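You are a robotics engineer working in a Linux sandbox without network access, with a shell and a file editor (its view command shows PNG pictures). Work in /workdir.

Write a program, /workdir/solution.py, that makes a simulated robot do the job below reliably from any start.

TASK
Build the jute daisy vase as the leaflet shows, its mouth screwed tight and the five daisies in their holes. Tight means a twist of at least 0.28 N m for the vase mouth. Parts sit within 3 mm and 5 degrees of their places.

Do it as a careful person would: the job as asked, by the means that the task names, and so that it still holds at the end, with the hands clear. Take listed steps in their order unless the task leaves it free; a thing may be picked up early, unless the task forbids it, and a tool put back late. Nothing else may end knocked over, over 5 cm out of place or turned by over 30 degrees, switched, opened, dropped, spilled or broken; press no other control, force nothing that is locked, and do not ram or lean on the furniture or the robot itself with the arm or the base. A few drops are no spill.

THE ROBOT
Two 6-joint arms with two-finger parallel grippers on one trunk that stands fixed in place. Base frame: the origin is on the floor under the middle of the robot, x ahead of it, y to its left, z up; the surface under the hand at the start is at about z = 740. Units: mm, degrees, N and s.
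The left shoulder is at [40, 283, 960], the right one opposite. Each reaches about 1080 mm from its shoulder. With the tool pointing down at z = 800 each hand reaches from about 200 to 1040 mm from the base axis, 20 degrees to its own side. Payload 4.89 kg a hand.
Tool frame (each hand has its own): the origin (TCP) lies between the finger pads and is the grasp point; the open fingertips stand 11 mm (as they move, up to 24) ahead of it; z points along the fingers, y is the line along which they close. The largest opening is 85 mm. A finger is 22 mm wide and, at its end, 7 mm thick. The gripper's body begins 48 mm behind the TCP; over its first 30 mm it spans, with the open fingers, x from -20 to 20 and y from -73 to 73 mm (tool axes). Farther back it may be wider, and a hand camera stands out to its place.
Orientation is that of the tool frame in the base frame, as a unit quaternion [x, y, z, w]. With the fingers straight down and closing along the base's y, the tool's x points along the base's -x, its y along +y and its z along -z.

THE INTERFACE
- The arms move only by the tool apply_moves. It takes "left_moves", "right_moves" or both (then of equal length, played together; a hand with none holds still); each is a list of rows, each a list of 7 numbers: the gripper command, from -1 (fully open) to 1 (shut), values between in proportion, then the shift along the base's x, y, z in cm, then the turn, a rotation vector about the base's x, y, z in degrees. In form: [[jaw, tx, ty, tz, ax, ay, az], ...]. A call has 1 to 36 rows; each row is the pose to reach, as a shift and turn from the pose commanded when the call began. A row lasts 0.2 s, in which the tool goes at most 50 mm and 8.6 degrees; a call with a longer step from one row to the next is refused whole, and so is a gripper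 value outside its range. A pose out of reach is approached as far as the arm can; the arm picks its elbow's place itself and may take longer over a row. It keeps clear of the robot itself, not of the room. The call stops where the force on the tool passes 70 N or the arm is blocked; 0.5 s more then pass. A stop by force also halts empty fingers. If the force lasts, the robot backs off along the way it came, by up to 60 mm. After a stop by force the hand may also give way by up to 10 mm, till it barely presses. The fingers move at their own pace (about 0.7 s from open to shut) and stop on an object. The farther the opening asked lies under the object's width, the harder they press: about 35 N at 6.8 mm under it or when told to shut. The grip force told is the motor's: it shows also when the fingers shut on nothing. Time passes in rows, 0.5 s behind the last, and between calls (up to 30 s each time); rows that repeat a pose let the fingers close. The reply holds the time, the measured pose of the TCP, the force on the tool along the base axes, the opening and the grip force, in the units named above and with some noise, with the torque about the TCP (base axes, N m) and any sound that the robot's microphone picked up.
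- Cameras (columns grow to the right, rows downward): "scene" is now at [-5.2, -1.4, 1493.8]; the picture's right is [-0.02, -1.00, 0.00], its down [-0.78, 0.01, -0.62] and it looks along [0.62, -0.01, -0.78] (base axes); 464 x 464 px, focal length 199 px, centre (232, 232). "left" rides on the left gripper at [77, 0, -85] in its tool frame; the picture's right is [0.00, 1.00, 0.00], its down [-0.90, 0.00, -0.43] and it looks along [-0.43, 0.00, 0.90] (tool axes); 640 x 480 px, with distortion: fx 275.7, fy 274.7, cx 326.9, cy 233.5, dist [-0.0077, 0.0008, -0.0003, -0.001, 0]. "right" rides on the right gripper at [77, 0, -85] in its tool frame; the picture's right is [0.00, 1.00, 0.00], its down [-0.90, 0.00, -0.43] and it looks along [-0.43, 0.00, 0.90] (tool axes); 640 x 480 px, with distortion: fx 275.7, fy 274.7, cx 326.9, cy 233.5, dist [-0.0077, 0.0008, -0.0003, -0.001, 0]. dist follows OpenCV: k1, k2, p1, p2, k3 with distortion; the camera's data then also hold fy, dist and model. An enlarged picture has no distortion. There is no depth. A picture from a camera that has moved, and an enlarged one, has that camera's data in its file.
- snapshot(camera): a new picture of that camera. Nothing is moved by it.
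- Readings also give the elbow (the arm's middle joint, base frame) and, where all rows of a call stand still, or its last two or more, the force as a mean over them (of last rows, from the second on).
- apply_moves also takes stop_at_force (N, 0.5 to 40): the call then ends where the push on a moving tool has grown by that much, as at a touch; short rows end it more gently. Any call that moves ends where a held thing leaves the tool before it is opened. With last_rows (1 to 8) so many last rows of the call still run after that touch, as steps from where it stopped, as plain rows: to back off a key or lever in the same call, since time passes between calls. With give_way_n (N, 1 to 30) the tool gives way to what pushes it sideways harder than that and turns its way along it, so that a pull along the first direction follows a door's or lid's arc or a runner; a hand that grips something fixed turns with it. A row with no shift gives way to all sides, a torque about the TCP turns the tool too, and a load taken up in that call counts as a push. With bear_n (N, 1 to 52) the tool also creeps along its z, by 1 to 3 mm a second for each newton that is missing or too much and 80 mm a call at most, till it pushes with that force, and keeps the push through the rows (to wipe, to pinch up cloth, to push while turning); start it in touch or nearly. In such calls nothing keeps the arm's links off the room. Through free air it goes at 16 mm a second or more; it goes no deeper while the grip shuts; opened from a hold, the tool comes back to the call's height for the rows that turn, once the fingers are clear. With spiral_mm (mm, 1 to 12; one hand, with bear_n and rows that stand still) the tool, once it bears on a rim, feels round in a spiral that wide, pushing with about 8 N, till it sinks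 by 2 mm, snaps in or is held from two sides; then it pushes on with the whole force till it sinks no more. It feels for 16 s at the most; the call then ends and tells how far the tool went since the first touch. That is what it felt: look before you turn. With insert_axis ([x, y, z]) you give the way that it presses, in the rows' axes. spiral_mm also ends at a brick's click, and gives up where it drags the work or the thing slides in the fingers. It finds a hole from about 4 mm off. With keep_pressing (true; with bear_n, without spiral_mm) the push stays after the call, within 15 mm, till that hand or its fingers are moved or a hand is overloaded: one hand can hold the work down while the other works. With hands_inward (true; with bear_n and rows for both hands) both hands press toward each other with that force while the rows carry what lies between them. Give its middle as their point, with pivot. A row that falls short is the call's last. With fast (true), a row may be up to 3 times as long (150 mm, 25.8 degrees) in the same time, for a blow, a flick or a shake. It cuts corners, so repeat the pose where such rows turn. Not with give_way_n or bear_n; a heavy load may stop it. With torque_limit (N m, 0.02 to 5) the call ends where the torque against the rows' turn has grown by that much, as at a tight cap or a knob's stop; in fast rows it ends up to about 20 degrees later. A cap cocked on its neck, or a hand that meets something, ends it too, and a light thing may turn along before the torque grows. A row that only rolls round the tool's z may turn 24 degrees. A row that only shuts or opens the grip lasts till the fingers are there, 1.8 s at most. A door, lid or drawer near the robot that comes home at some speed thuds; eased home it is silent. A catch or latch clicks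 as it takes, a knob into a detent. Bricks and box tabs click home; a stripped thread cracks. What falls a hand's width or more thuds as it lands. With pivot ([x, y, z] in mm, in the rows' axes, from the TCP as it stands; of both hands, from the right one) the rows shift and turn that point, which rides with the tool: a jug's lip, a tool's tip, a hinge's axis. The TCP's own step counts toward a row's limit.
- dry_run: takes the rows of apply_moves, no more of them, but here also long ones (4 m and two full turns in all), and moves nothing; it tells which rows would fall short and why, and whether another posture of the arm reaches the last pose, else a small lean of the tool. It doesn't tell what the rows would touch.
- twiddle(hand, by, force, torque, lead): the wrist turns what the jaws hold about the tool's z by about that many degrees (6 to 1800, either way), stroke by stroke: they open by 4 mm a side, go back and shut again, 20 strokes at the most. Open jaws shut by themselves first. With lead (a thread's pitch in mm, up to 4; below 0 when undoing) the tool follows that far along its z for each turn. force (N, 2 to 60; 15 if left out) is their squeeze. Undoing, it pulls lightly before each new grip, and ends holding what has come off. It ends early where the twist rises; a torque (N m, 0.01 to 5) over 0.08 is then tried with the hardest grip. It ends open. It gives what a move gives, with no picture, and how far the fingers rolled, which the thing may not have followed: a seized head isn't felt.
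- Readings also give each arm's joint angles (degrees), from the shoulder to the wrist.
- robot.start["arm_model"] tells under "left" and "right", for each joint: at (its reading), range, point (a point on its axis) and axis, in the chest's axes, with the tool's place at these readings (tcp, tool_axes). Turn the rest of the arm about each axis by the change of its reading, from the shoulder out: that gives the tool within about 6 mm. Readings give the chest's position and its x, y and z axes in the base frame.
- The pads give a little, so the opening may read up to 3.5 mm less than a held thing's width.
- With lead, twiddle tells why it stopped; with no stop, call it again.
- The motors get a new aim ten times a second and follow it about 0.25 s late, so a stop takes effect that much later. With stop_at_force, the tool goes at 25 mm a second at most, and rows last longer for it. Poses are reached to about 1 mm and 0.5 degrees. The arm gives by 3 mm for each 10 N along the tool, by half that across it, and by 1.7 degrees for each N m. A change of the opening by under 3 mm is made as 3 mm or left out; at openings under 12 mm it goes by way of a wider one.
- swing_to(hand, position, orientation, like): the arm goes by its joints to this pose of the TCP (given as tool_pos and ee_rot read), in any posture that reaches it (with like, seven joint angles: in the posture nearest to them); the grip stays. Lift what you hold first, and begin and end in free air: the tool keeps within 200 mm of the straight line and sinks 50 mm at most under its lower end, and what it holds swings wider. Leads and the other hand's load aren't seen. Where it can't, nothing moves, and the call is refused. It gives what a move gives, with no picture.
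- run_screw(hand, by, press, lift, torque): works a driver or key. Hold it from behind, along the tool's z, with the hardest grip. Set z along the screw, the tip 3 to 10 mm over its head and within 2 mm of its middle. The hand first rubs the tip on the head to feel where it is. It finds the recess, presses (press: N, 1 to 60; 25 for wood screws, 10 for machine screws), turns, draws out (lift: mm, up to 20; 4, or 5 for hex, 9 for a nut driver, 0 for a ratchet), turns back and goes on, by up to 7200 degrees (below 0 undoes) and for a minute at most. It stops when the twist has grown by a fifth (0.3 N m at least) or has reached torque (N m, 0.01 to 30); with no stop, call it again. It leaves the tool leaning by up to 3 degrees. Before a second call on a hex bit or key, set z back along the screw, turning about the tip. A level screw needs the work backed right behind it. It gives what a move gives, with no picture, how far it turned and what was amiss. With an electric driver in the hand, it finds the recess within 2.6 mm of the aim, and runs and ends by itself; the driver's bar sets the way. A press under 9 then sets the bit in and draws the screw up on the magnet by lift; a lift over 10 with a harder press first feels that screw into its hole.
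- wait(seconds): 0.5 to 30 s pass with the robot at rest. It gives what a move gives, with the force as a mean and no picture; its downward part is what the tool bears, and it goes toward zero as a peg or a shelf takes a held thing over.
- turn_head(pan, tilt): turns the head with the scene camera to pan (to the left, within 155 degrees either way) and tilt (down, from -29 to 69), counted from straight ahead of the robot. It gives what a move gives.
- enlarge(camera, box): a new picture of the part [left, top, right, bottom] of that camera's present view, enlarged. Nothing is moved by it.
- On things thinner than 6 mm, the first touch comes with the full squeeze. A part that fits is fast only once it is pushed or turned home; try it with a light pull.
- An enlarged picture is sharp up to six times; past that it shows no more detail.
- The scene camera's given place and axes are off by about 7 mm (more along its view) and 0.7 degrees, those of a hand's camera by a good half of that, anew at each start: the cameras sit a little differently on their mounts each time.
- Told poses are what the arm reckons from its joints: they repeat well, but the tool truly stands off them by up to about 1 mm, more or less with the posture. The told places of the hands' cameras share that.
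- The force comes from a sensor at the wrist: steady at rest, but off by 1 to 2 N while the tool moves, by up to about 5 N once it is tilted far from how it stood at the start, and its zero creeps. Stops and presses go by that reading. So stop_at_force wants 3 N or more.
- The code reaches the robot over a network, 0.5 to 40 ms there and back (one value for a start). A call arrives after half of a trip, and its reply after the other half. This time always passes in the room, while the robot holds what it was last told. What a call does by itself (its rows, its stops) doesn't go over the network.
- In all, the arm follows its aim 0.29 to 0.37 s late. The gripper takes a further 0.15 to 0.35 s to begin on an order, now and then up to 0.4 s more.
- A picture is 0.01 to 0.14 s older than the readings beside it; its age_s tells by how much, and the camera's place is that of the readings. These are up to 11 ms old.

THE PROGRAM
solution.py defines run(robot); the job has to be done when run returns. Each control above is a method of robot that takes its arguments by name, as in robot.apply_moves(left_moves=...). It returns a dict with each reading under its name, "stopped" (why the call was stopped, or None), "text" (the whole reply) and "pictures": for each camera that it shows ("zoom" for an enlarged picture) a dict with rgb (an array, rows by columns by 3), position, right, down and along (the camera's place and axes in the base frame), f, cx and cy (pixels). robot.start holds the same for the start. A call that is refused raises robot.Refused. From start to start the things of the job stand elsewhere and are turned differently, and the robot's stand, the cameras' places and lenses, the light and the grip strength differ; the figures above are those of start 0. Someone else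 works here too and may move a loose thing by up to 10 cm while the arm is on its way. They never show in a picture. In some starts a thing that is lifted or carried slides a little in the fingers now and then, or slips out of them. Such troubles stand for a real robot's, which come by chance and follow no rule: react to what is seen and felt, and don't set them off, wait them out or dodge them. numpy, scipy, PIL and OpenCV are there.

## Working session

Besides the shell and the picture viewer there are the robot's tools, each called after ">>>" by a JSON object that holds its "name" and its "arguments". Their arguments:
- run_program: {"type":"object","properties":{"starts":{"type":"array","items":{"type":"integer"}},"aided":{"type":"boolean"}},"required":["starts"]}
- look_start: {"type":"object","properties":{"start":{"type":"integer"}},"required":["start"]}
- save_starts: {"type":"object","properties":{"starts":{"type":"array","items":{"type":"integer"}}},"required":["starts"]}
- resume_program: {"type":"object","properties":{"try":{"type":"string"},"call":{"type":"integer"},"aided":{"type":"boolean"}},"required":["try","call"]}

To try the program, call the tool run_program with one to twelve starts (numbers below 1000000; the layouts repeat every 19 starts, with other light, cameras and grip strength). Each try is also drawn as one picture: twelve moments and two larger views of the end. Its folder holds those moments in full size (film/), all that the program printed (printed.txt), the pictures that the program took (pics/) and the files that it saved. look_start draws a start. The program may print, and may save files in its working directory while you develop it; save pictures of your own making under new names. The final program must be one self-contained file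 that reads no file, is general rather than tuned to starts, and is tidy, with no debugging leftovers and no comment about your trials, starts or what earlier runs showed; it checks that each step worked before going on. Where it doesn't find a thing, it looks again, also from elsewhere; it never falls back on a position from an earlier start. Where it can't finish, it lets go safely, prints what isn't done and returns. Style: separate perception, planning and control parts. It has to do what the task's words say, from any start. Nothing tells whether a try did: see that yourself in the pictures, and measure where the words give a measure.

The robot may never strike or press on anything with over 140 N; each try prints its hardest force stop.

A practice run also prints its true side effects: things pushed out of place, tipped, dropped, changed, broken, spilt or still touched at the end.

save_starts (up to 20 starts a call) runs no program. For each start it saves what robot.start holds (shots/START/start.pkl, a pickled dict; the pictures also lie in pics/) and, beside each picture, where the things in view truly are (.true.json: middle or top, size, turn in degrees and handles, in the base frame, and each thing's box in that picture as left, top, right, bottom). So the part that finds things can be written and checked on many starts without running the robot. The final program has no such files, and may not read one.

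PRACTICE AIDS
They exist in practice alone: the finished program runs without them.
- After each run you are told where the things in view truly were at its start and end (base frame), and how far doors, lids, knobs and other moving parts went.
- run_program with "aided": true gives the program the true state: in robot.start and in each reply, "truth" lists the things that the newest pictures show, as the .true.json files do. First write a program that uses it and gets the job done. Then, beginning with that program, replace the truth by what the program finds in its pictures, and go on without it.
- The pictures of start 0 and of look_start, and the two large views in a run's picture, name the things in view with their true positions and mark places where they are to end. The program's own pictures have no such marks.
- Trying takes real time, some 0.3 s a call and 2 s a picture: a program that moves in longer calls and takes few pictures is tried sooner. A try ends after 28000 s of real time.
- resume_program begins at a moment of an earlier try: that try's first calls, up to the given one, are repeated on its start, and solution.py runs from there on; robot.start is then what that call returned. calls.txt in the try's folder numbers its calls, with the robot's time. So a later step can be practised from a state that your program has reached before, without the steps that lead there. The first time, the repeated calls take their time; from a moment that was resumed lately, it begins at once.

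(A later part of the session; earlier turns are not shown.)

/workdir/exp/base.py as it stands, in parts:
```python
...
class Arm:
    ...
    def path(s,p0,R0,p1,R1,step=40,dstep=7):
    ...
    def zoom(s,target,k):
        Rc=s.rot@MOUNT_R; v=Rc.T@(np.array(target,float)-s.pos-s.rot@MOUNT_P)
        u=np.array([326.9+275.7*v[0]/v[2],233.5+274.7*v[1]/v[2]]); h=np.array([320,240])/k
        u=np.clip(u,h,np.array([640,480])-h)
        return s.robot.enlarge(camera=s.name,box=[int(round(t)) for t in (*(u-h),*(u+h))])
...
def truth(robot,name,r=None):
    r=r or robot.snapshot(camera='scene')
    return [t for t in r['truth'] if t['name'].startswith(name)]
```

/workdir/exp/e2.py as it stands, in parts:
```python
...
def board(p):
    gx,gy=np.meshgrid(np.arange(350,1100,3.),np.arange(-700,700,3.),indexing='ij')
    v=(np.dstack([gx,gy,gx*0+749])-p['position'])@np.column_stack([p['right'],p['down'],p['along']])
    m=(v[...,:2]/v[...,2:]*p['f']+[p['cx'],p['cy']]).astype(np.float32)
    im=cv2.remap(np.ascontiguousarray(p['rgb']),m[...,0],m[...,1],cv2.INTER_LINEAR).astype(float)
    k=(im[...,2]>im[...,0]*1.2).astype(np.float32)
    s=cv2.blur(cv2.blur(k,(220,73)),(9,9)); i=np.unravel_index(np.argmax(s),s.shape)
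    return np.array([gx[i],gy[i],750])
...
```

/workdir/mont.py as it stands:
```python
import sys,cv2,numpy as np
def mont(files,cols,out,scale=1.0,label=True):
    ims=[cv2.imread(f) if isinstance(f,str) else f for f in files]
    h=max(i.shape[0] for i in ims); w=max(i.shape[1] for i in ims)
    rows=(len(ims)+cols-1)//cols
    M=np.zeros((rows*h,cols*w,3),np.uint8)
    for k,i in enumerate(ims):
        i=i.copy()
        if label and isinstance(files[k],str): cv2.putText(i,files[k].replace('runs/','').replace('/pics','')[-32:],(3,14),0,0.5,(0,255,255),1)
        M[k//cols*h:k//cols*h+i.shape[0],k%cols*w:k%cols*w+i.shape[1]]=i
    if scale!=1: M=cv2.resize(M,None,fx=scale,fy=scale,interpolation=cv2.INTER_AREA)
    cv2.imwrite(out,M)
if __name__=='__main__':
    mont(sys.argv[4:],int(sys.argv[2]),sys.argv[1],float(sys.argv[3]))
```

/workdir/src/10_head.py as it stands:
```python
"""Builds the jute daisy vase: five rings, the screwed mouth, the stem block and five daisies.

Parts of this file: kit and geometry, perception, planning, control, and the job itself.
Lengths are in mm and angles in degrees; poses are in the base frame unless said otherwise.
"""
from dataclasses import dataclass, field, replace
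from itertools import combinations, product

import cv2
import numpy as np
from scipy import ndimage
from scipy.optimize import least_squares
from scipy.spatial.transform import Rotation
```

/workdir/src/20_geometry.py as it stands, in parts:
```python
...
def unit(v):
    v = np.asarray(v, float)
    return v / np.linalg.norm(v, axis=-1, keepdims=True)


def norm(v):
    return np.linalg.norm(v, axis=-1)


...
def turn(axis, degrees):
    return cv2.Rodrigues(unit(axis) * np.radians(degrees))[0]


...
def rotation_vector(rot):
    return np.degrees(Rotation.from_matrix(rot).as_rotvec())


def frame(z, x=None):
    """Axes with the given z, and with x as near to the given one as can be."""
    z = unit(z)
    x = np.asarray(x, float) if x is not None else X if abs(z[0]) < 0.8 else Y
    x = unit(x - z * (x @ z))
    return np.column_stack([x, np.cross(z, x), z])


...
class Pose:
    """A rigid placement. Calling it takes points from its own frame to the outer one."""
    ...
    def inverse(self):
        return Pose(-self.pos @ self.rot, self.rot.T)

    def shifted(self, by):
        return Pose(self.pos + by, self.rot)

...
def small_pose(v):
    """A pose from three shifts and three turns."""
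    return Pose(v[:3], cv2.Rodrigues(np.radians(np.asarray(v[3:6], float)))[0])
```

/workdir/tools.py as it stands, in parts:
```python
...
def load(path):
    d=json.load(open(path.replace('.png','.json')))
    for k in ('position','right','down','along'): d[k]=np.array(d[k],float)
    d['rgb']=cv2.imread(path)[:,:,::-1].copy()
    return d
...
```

View /workdir/m1.png

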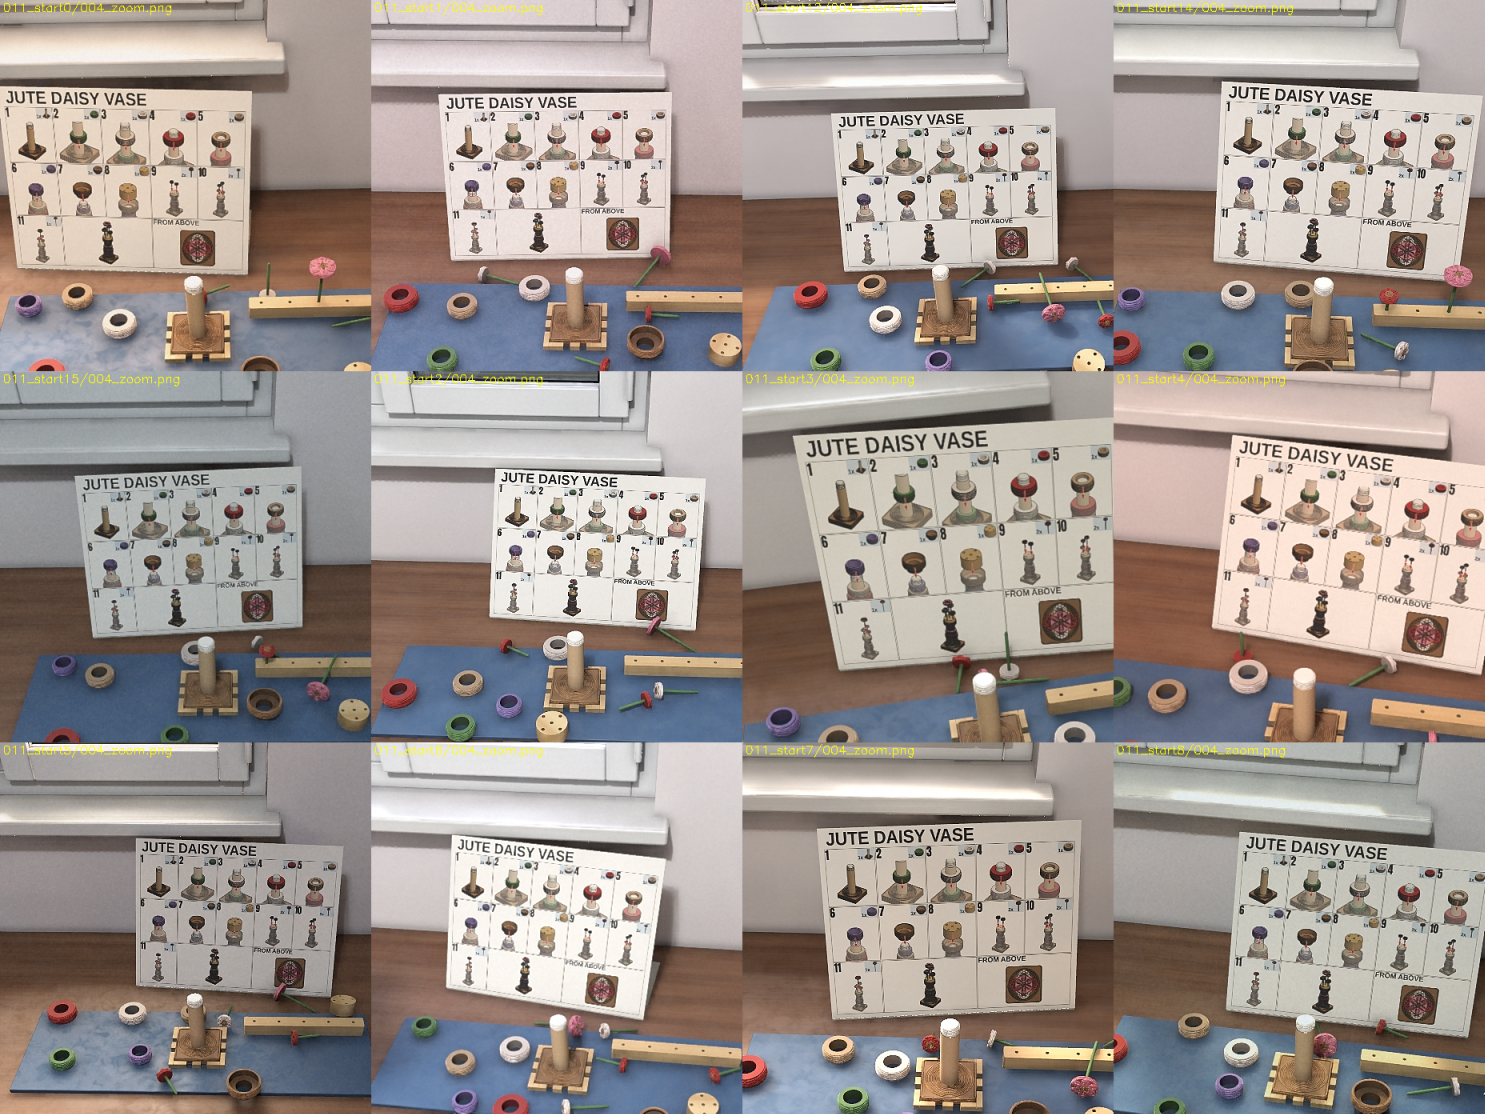

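```bash
cd /workdir
cat > src/30_views.py <<'E'
# ======================================================================================
# Perception: pictures and camera calibration
# ======================================================================================

MOUNT = Pose([76.5, 0, -84.3], frame([-np.sin(np.radians(25.55)), 0, np.cos(np.radians(25.55))], Y))
HAND_FOCAL, HAND_CENTRE, HAND_SIZE = 275.2, np.array([326.9, 233.5]), np.array([640, 480])


class View:
    """An undistorted picture with the place it was taken from."""

    def __init__(self, picture, hand=None, correction=Pose()):
        self.rgb = np.ascontiguousarray(picture["rgb"], np.float32)
        self.told = Pose(picture["position"], frame(picture["along"], picture["right"]))
        self.f = float(picture["f"])
        self.centre = np.array([picture["cx"], picture["cy"]]) - 0.5
        self.hand = hand
        self.pose = self.told @ correction
        self.valid = np.ones(self.rgb.shape[:2], np.float32)

    @property
    def tool(self):
        return self.told @ MOUNT.inverse()

    def project(self, points):
        v = self.pose.local(points)
        return v[..., :2] / np.maximum(v[..., 2:], 1e-3) * self.f + self.centre

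    def ray(self, pixels):
        v = (np.asarray(pixels, float) - self.centre) / self.f
        return unit(np.concatenate([v, np.ones_like(v[..., :1])], -1) @ self.pose.rot.T)

    def pixel_size(self, point):
        return self.pose.local(point)[..., 2] / self.f

    def hide(self, spheres):
        """Marks the pixels that the given spheres (x, y, z, radius) cover as showing nothing."""
        depth = self.pose.local(spheres[:, :3])[:, 2]
        for sphere, z in zip(spheres[depth > 15], depth[depth > 15]):
            u, v = self.project(sphere[:3])
            cv2.circle(self.valid, (int(u), int(v)), int(sphere[3] * self.f / z), 0, -1)

    def read(self, image, pixels):
        """The values of an image of this view at the given pixels; zero outside."""
        flat = np.asarray(pixels, np.float32).reshape(-1, 2)
        padded = np.zeros((-(-len(flat) // 1024) * 1024, 2), np.float32)
        padded[:len(flat)] = flat
        values = cv2.remap(image, padded.reshape(-1, 1024, 2), None, cv2.INTER_LINEAR)
        return values.reshape(-1, *image.shape[2:])[:len(flat)].reshape(*pixels.shape[:-1], *image.shape[2:])

    def sample(self, image, points):
        return self.read(image, self.project(points))

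    def sees(self, points):
        return self.sample(self.valid, points) > 0.99


def plane_grid(low, high, step, z):
    x, y = np.meshgrid(np.arange(low[0], high[0], step), np.arange(low[1], high[1], step), indexing="ij")
    return np.dstack([x, y, np.full_like(x, z, dtype=float)])


def nearest_point(origins, rays):
    """The point nearest to all the given lines."""
    across = np.eye(3) - rays[:, :, None] * rays[:, None, :]
    return np.linalg.solve(across.sum(0) + 1e-9 * np.eye(3), np.einsum("nij,nj->i", across, origins))


def matched_pixels(views, grid):
    """Pixel pairs that show the same spot, found in copies of the views laid flat on the grid."""
    flats = []
    for view in views:
        grey = cv2.GaussianBlur(np.log(view.sample(view.rgb, grid) + 20), (0, 0), 1.0)
        seen = cv2.erode(view.sees(grid).astype(np.uint8), np.ones((27, 27)), borderValue=0)
        flats.append((grey, seen))
    half, reach, pairs = 10, 24, []
    for (i, (a, seen_a)), (j, (b, seen_b)) in combinations(enumerate(flats), 2):
        both = seen_a & seen_b
        both[:half + reach] = both[-half - reach:] = both[:, :half + reach] = both[:, -half - reach:] = 0
        corners = cv2.goodFeaturesToTrack(a.mean(2), 120, 0.002, 9, mask=both, blockSize=9)
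        for col, row in np.zeros((0, 2), int) if corners is None else corners[:, 0].astype(int):
            wide = half + reach
            score = cv2.matchTemplate(b[row - wide:row + wide + 1, col - wide:col + wide + 1],
                                      a[row - half:row + half + 1, col - half:col + half + 1], cv2.TM_CCOEFF_NORMED)
            r, c = np.unravel_index(np.argmax(score), score.shape)
            if score[r, c] < 0.9 or not (0 < r < 2 * reach and 0 < c < 2 * reach):
                continue
            patch = score[r - 1:r + 2, c - 1:c + 2].astype(float)
            slope = np.array([patch[2, 1] - patch[0, 1], patch[1, 2] - patch[1, 0]]) / 2
            mixed = (patch[2, 2] + patch[0, 0] - patch[0, 2] - patch[2, 0]) / 4
            bend = -np.array([[np.diff(patch[:, 1], 2)[0], mixed], [mixed, np.diff(patch[1], 2)[0]]])
            if np.linalg.eigvalsh(bend)[0] < 0.004:
                continue
            shift = np.array([r, c]) - reach + np.linalg.solve(bend, slope)
            there = grid[row, col] + np.append(shift, 0) * norm(grid[0, 1] - grid[0, 0])
            pairs.append((i, j, views[i].project(grid[row, col]), views[j].project(there)))
    return pairs


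def calibrate(views, grid):
    """How each hand's camera sits off its told place, such that matched rays meet."""
    pairs = matched_pixels(views, grid)
    hands = sorted({view.hand for view in views})
    first, second, pixels_a, pixels_b = (np.array(column) for column in zip(*pairs))
    local = [np.array([views[k].ray(p) @ views[k].pose.rot for k, p in zip(index, pixels)])
             for index, pixels in ((first, pixels_a), (second, pixels_b))]

    def misses(v):
        mounts, slack = v[:6 * len(hands)].reshape(-1, 6), v[6 * len(hands):].reshape(-1, 6)
        poses = [view.told @ small_pose(mounts[hands.index(view.hand)] + s) for view, s in zip(views, slack)]
        origins, rots = np.array([p.pos for p in poses]), np.array([p.rot for p in poses])
        across = unit(np.cross(np.einsum("nij,nj->ni", rots[first], local[0]),
                               np.einsum("nij,nj->ni", rots[second], local[1])))
        miss = np.sum((origins[first] - origins[second]) * across, 1) / 0.3
        return np.concatenate([miss / (1 + miss ** 2 / 2) ** 0.45, (mounts / [4, 4, 4, 0.5, 0.5, 0.5]).ravel(),
                               (slack / [0.3, 0.3, 0.3, 0.05, 0.05, 0.05]).ravel()])

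    fit = least_squares(misses, np.zeros(6 * (len(hands) + len(views))), max_nfev=60)
    calibrate.info = fit, len(pairs)
    return {hand: small_pose(fit.x[6 * k:6 * k + 6]) for k, hand in enumerate(hands)}


E
cat > dev.py <<'E'
import glob,pickle,json,sys,time,os
for _f in sorted(glob.glob('/workdir/src/*.py')): exec(compile(open(_f).read(),_f,'exec'))
from tools import load, rect
from mont import mont
STARTS=[0,1,2,3,4,5,6,7,8,12,14,15]
def fingers_hide(v):
    g=np.array([[x,s*y,z,9] for s in (1,-1) for x in (-8,8) for y,z in ((47,8),(47,-5),(49,-20),(52,-30),(62,-35),(70,-40),(40,-35),(35,-45),(25,-55))],float)
    g[:,:3]=v.tool(g[:,:3]); v.hide(g)
def survey(s,cal=True):
    d=f'/workdir/runs/011_start{s}'; F=sorted(glob.glob(d+'/pics/*zoom.png'))
    T=pickle.load(open(d+'/truth.pkl','rb'))
    corr=pickle.load(open(d+'/corr.pkl','rb')) if cal else {'left':np.zeros(6),'right':np.zeros(6)}
    V=[View(load(f),'left' if i<4 else 'right',small_pose(corr['left' if i<4 else 'right'])) for i,f in enumerate(F[2:])]
    for v in V: fingers_hide(v)
    B=np.array([t for t in T if t['name'] in('vase foot','project board')][0]['centre']); B[2]=749
    return V,T,B,View(load(F[0]))
def bgr(a): return np.clip(a,0,255).astype(np.uint8)[...,::-1].copy()
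E
cat > t_cal.py <<'E'
from dev import *
np.set_printoptions(precision=2,suppress=True,linewidth=150)
for s in STARTS:
    V,T,B,_=survey(s,False); t=time.time()
    grid=plane_grid(B-[200,480,0],B+[260,480,0],0.8,755)
    c=calibrate(V,grid); fit,n=calibrate.info
    pickle.dump({'left':fit.x[:6],'right':fit.x[6:12]},open(f'runs/011_start{s}/corr.pkl','wb'))
    cov=np.linalg.inv(fit.jac.T@fit.jac)
    print(s,n,int((abs(fit.fun[:n])<1).sum()),fit.x[:6],fit.x[6:12],'slack',fit.x[12:].reshape(-1,6).std(0),'%.1fs'%(time.time()-t),fit.nfev)
print(np.sqrt(np.diag(cov))[:12])
E
python3 t_cal.py
```

```text
0 574 378 [-2.37 -4.73 -1.39 -0.3  -0.2  -0.15] [ 1.2  -0.41  0.76  0.09  0.36 -0.31] slack [0.07 0.09 0.06 0.02 0.02 0.02] 5.8s 27
1 602 369 [ 1.39  5.85 -0.1   0.22  0.28  0.23] [ 0.9   0.05  3.64 -0.13  0.47 -0.42] slack [0.07 0.12 0.06 0.02 0.03 0.04] 5.7s 22
2 483 252 [-3.62  0.06  0.36  0.27  0.04  0.16] [ 3.73 -1.08  2.09  0.14 -0.1  -0.32] slack [0.05 0.08 0.11 0.01 0.01 0.01] 6.3s 52
3 535 328 [-0.07  1.77  2.97  0.25 -0.33  0.16] [-2.33  1.33  1.75  0.53 -0.09  0.25] slack [0.04 0.09 0.11 0.01 0.02 0.02] 5.5s 34
4 575 334 [-0.45  1.12  2.55  0.01  0.14  0.05] [ 0.34  1.91  1.72 -0.05 -0.03  0.36] slack [0.07 0.1  0.24 0.02 0.02 0.03] 5.6s 40
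5 596 352 [ 4.72  1.31 -5.51 -0.19 -0.37  0.  ] [-2.13 -0.55  7.36  0.03 -0.41 -0.23] slack [0.06 0.07 0.09 0.01 0.01 0.02] 6.1s 38
6 531 327 [ -1.22  -5.33 -10.97   0.11   0.08  -0.11] [ 2.26  0.6  11.08  0.22  0.04  0.02] slack [0.07 0.1  0.14 0.01 0.02 0.03] 6.5s 54
7 629 432 [-1.66  2.1  -2.44 -0.22  0.26  0.43] [-2.43  1.29  3.05  0.53  0.06  0.21] slack [0.07 0.07 0.07 0.02 0.02 0.03] 5.9s 19
8 522 309 [-2.49 -0.14  0.22  0.21 -0.25  0.2 ] [-1.67 -4.34  4.15  0.02 -0.33 -0.18] slack [0.09 0.04 0.11 0.01 0.02 0.02] 6.2s 31
12 598 347 [-0.94 -1.63 10.32  0.35 -0.13  0.02] [ 3.72  0.3  -7.14  0.46 -0.18 -0.04] slack [0.1  0.1  0.15 0.02 0.03 0.01] 6.4s 40
14 524 323 [ 1.52 -2.46  7.66 -0.26 -0.    0.13] [ 3.9  -2.14 -6.37  0.36  0.04 -0.04] slack [0.06 0.11 0.09 0.03 0.02 0.02] 6.1s 26
15 509 294 [-0.69 -5.48 -4.37  0.29  0.1  -0.1 ] [3.14 0.36 1.62 0.42 0.24 0.66] slack [0.04 0.06 0.12 0.01 0.01 0.02] 6.4s 38
[0.33 1.13 1.63 0.05 0.05 0.05 0.34 1.1  1.61 0.06 0.05 0.05]
```

```bash
cd /workdir; cat > /tmp/t.py <<'E'
import sys; sys.path.insert(0,'/workdir')
from dev import *
ims=[]
for s,k in ((0,1),(0,5),(6,1),(6,5),(12,2),(5,6)):
    V,T,B,_=survey(s); v=V[k]; K=3
    im=cv2.resize(bgr(v.rgb),None,fx=K,fy=K,interpolation=cv2.INTER_CUBIC)
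    for sd in (1,-1):
        for x,y in ((-11,42.6),(11,42.6),(11,49.6)):
            for z in np.arange(-26,11.5,3.1):
                u=(v.project(v.tool([x,sd*y,z]))+0.5)*K; cv2.circle(im,(int(u[0]),int(u[1])),1,(0,255,255),-1)
    ims.append(np.hstack([im[300*K:,100*K:240*K],im[300*K:,420*K:560*K]]))
mont(ims,2,'m1.png',0.9)
E
python3 /tmp/t.py
```

```text
(no output)
```

View /workdir/m1.png

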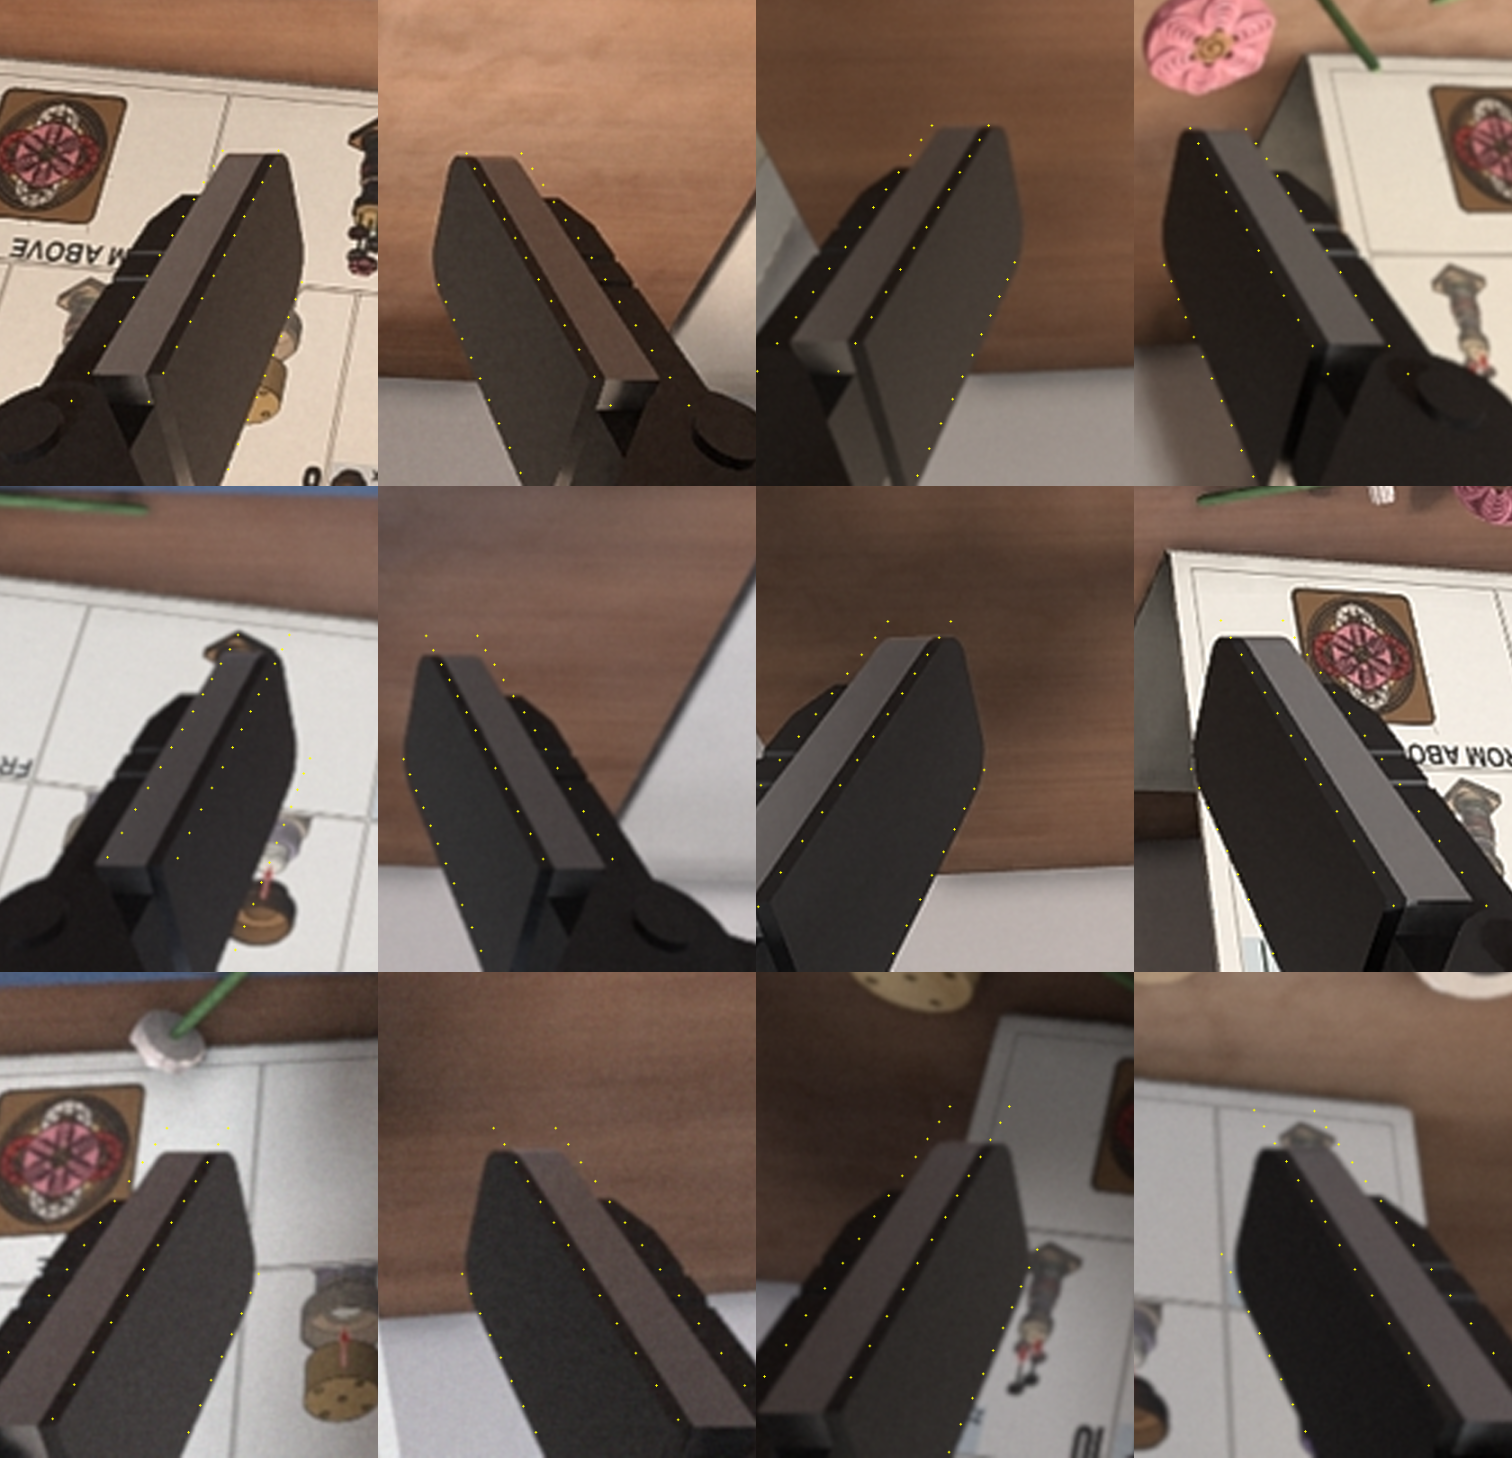

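```bash
cd /workdir; cat > src/32_edges.py <<'E'
# ======================================================================================
# Perception: fitting outlines to the edges in pictures
# ======================================================================================

DARKER, BRIGHTER, EITHER = -1, 1, 0


def edge(points, along, outward, beyond):
    """Rows of point, direction of the edge, direction across it, and how it looks on that side."""
    points = np.asarray(points, float)
    return np.column_stack([points, np.broadcast_to(along, points.shape), np.broadcast_to(outward, points.shape),
                            np.full(len(points), beyond)])


def line_edge(start, end, outward, beyond, count=10):
    return edge(np.linspace(start, end, count), unit(np.subtract(end, start)), outward, beyond)


def circle_edge(centre, axes, radius, beyond, count=48):
    t = np.linspace(0, 2 * np.pi, count, endpoint=False)[:, None]
    outward = np.cos(t) * axes[:, 0] + np.sin(t) * axes[:, 1]
    return edge(centre + radius * outward, np.cross(axes[:, 2], outward), outward, beyond)


def plain(view):
    return view.rgb


def find_edges(view, image, edges, reach):
    """For each outline point: the pixel of the best edge within reach, the normal there and its strength."""
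    points, beyond = edges[:, :3], edges[:, 9:]
    pixels = view.project(points)
    normals = unit(view.project(points + 0.1 * edges[:, 3:6]) - pixels + 1e-12)[:, ::-1] * [1, -1]
    normals *= np.sign(np.sum(normals * (view.project(points + 0.1 * edges[:, 6:9]) - pixels), 1))[:, None]
    span = float(np.clip(reach / np.median(view.pixel_size(points)), 2, 60))
    steps = np.arange(-np.ceil(span) - 4, np.ceil(span) + 4.1, 0.5)
    lines = pixels[:, None] + normals[:, None] * steps[:, None]
    tangents = normals[:, None, ::-1] * [1, -1]
    profile = sum(view.read(image, lines + side * tangents) for side in (-1.3, 0, 1.3)) / 3
    profile = profile.reshape(*lines.shape[:2], -1)
    slope = 2 * ndimage.gaussian_filter1d(profile, 2.2, axis=1, order=1)
    response = np.where(beyond == EITHER, np.sqrt(np.mean(slope ** 2, 2)), beyond * slope.mean(2))
    level = ndimage.uniform_filter1d(profile.mean(2), 13, axis=1) + 25
    peak = (response[:, 1:-1] >= response[:, :-2]) & (response[:, 1:-1] > response[:, 2:])
    merit = np.sqrt(np.maximum(response / level, 0))[:, 1:-1] * peak * np.exp(-(steps[1:-1] / span) ** 2)
    merit[:, np.abs(steps[1:-1]) > span] = 0
    rows, best = np.arange(len(points)), merit.argmax(1) + 1
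    before, at, after = (response[rows, best + k] for k in (-1, 0, 1))
    offset = steps[best] + np.clip(0.25 * (after - before) / np.maximum(2 * at - before - after, 1e-6), -0.5, 0.5)
    found = pixels + normals * offset[:, None]
    visible = np.min([view.read(view.valid, pixels + k * normals) for k in (-3, 3)], 0) > 0.99
    strength = np.where(merit.max(1) > 0, at / level[rows, best], 0)
    return found, normals, np.where(visible, strength, np.nan)


def fit_outline(views, outline, start, spread, reaches, image=plain, weak=0.02):
    """Adjusts the numbers of outline(numbers, view) till it lies on edges in all views.

    Returns the numbers and the share of the visible outline that found an edge close by.
    """
    start, spread = np.array(start, float), np.array(spread, float)
    numbers, images, support = start.copy(), [image(view) for view in views], 0.0
    for reach in reaches:
        targets = [find_edges(v, i, outline(numbers, v), reach) for v, i in zip(views, images)]
        strength = np.concatenate([t[2] for t in targets])
        visible = np.isfinite(strength)
        trust = np.clip(np.nan_to_num(strength) / weak - 0.5, 0, 1)
        sizes = np.concatenate([v.pixel_size(outline(numbers, v)[:, :3]) for v in views])
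        scale = np.maximum(0.25 * reach, 0.7 * sizes)

        def misses(n):
            return np.concatenate([np.sum((v.project(outline(n, v)[:, :3]) - found) * normals, 1)
                                   for v, (found, normals, _) in zip(views, targets)]) * sizes / scale

        miss = misses(numbers)
        slopes = np.column_stack([(misses(numbers + d) - miss) / 1e-3 for d in np.diag(spread) * 1e-3])
        step, drift = np.zeros(len(start)), (numbers - start) / spread
        for _ in range(5):
            weight = trust / (1 + (miss + slopes @ step) ** 2) ** 1.5
            step = -np.linalg.solve(slopes.T @ (slopes * weight[:, None]) + np.eye(len(start)),
                                    slopes.T @ (miss * weight) + drift)
        numbers = numbers + step * spread
        close = np.abs(miss + slopes @ step) * scale < np.maximum(0.35, 0.9 * sizes)
        support = np.sum(trust * close) / max(visible.sum(), 0.35 * len(visible))
    return numbers, support


def refine_by_fingers(views, correction):
    """Improves a camera's place with the outline of the open finger pads in its own pictures."""
    camera = MOUNT @ correction
    half, ahead = MAX_GAP / 2 + 0.1, tip_ahead(MAX_GAP)
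    pads = np.vstack([part for s in (1, -1) for part in (
        line_edge([-11, s * half, -18], [-11, s * half, ahead - 6], -X, BRIGHTER),
        line_edge([-6, s * half, ahead], [5, s * half, ahead], Z, BRIGHTER),
        line_edge([9.7, s * (half + 0.7), ahead - 1.5], [9.7, s * (half + 5), ahead - 1.5], Z, BRIGHTER))])
    bare = [view.seen_from(camera) for view in views]
    shift, support = fit_outline(bare, lambda n, _: pads - np.pad(n, (0, 7)), np.zeros(3), [0.3, 0.3, 3],
                                 (4, 2, 1, 0.6))
    refine_by_fingers.info = shift, support
    return MOUNT.inverse() @ camera.shifted(shift) if support > 0.4 else correction


E
python3 - <<'E'
s=open('/workdir/src/30_views.py').read()
s=s.replace('''    def project(self, points):''','''    def seen_from(self, pose):
        """The same picture, wholly usable, with the camera taken to be at the given pose."""
        other = copy(self)
        other.pose, other.valid = pose, np.ones_like(self.valid)
        return other

    def project(self, points):''')
open('/workdir/src/30_views.py','w').write(s)
s=open('/workdir/src/10_head.py').read()
s=s.replace('from dataclasses','from copy import copy\nfrom dataclasses')
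open('/workdir/src/10_head.py','w').write(s)
E
cat > src/22_kit.py <<'E'
# ======================================================================================
# The kit and the robot's hand
# ======================================================================================

MAX_GAP = 85.0


def tip_ahead(gap):
    """How far the fingertips stand ahead of the TCP at this opening."""
    return np.sqrt(57.15 ** 2 - (gap / 2 - 4.9) ** 2) - 32.0


E
cat > t_cal2.py <<'E'
from dev import *
np.set_printoptions(precision=2,suppress=True,linewidth=150)
def board(n,v):
    P=Pose(n[:3],turn(Z,n[3])); c=P([[-110,-330,0],[110,-330,0],[110,330,0],[-110,330,0]])
    E=[]
    for k in range(4):
        o=unit((c[k]+c[(k+1)%4])/2-P.pos); e=line_edge(c[k],c[(k+1)%4],o,EITHER,60 if k%2 else 20)
        if (v.pose.pos-[n[0],n[1],0]*np.ones(3)*0-c0[k])@o>0: e[:,9]=2
        E.append(e)
    E=np.vstack(E); return E[E[:,9]!=2]
R=[]
for s in STARTS:
    V,T,B,_=survey(s); out=[]; c=pickle.load(open(f'runs/011_start{s}/corr.pkl','rb'))
    c0=B+np.array([[-110,-330,0],[110,-330,0],[110,330,0],[-110,330,0]])
    cc={}
    for h in ('left','right'):
        vs=[v for v in V if v.hand==h]; cor=refine_by_fingers(vs,small_pose(c[h])); cc[h]=np.r_[cor.pos,rotation_vector(cor.rot)]
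        for v in vs: v.pose=v.told@cor
        out+=[refine_by_fingers.info[0],round(refine_by_fingers.info[1],2)]; R.append(refine_by_fingers.info[0])
    n,sup=fit_outline(V,board,[*B,0],[5,5,5,1],(5,3,2,1.5))
    pickle.dump(cc,open(f'runs/011_start{s}/corr2.pkl','wb'))
    print(s,*out,'board',n-[*B,0],round(sup,2))
print(np.mean(R,0),np.std(R,0))
E
python3 t_cal2.py
```

```text
0 [ 0.41  0.29 -3.43] 0.99 [ 0.39 -0.37 -3.89] 0.89 board [ 1.82  0.98 -2.85  0.05] 0.77
1 [0.85 0.16 2.36] 0.98 [ 0.83 -0.15  1.74] 0.84 board [ 0.04  1.02 -2.5   0.01] 0.85
2 [0.88 0.14 3.79] 0.98 [0.9  0.   3.42] 0.88 board [ 0.03 -0.17 -2.   -0.01] 0.83
3 [ 0.84 -0.04  3.43] 0.94 [ 0.78 -0.12  3.01] 0.84 board [ 0.79  0.17 -2.38 -0.  ] 0.82
4 [0.8  0.69 2.73] 0.98 [ 0.61 -0.08  0.6 ] 0.87 board [ 0.2   0.05 -1.88  0.16] 0.81
5 [0.22 0.17 3.32] 0.83 [ 0.83 -0.16  2.51] 0.8 board [ 0.67  0.03 -2.61 -0.05] 0.73
6 [-0.4   0.95  1.33] 0.93 [ 0.6  -0.15 -1.29] 0.94 board [ 0.59  0.37 -2.49  0.04] 0.76
7 [ 0.29  0.2  -0.29] 0.97 [ 0.24 -0.08 -1.02] 0.73 board [ 0.43 -0.09 -3.39 -0.07] 0.83
8 [1.22 0.17 1.43] 0.95 [1.36 0.29 0.29] 0.83 board [ 0.3  -0.43 -3.27  0.07] 0.82
12 [ 0.89 -0.02 -0.26] 0.93 [ 1.06 -0.37 -1.88] 0.77 board [ 0.3   0.67 -3.21  0.03] 0.82
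14 [0.36 0.11 0.55] 0.97 [0.84 0.04 0.25] 0.82 board [ 0.95 -0.87 -2.54  0.11] 0.77
15 [0.31 0.45 0.15] 0.94 [ 1.12 -0.39 -0.36] 0.89 board [-0.73  0.65 -2.73  0.02] 0.85
[0.68 0.07 0.77] [0.38 0.31 2.08]
```

```bash
cd /workdir && ls && wc -l src/*.py exp/*.py *.py
```

```text
dev.py
exp
lst.py
m1.png
m2.png
m3.png
mont.py
pics
runs
shots
solution.py
src
start0
t_cal.py
t_cal2.py
tools.py
   15 src/10_head.py
   88 src/20_geometry.py
   12 src/22_kit.py
  128 src/30_views.py
  102 src/32_edges.py
   65 exp/base.py
    2 exp/ctl0.py
   26 exp/e1.py
   32 exp/e2.py
   26 exp/e3.py
   16 exp/e4.py
   17 dev.py
   11 lst.py
   14 mont.py
   97 solution.py
   10 t_cal.py
   23 t_cal2.py
   26 tools.py
  710 total
```

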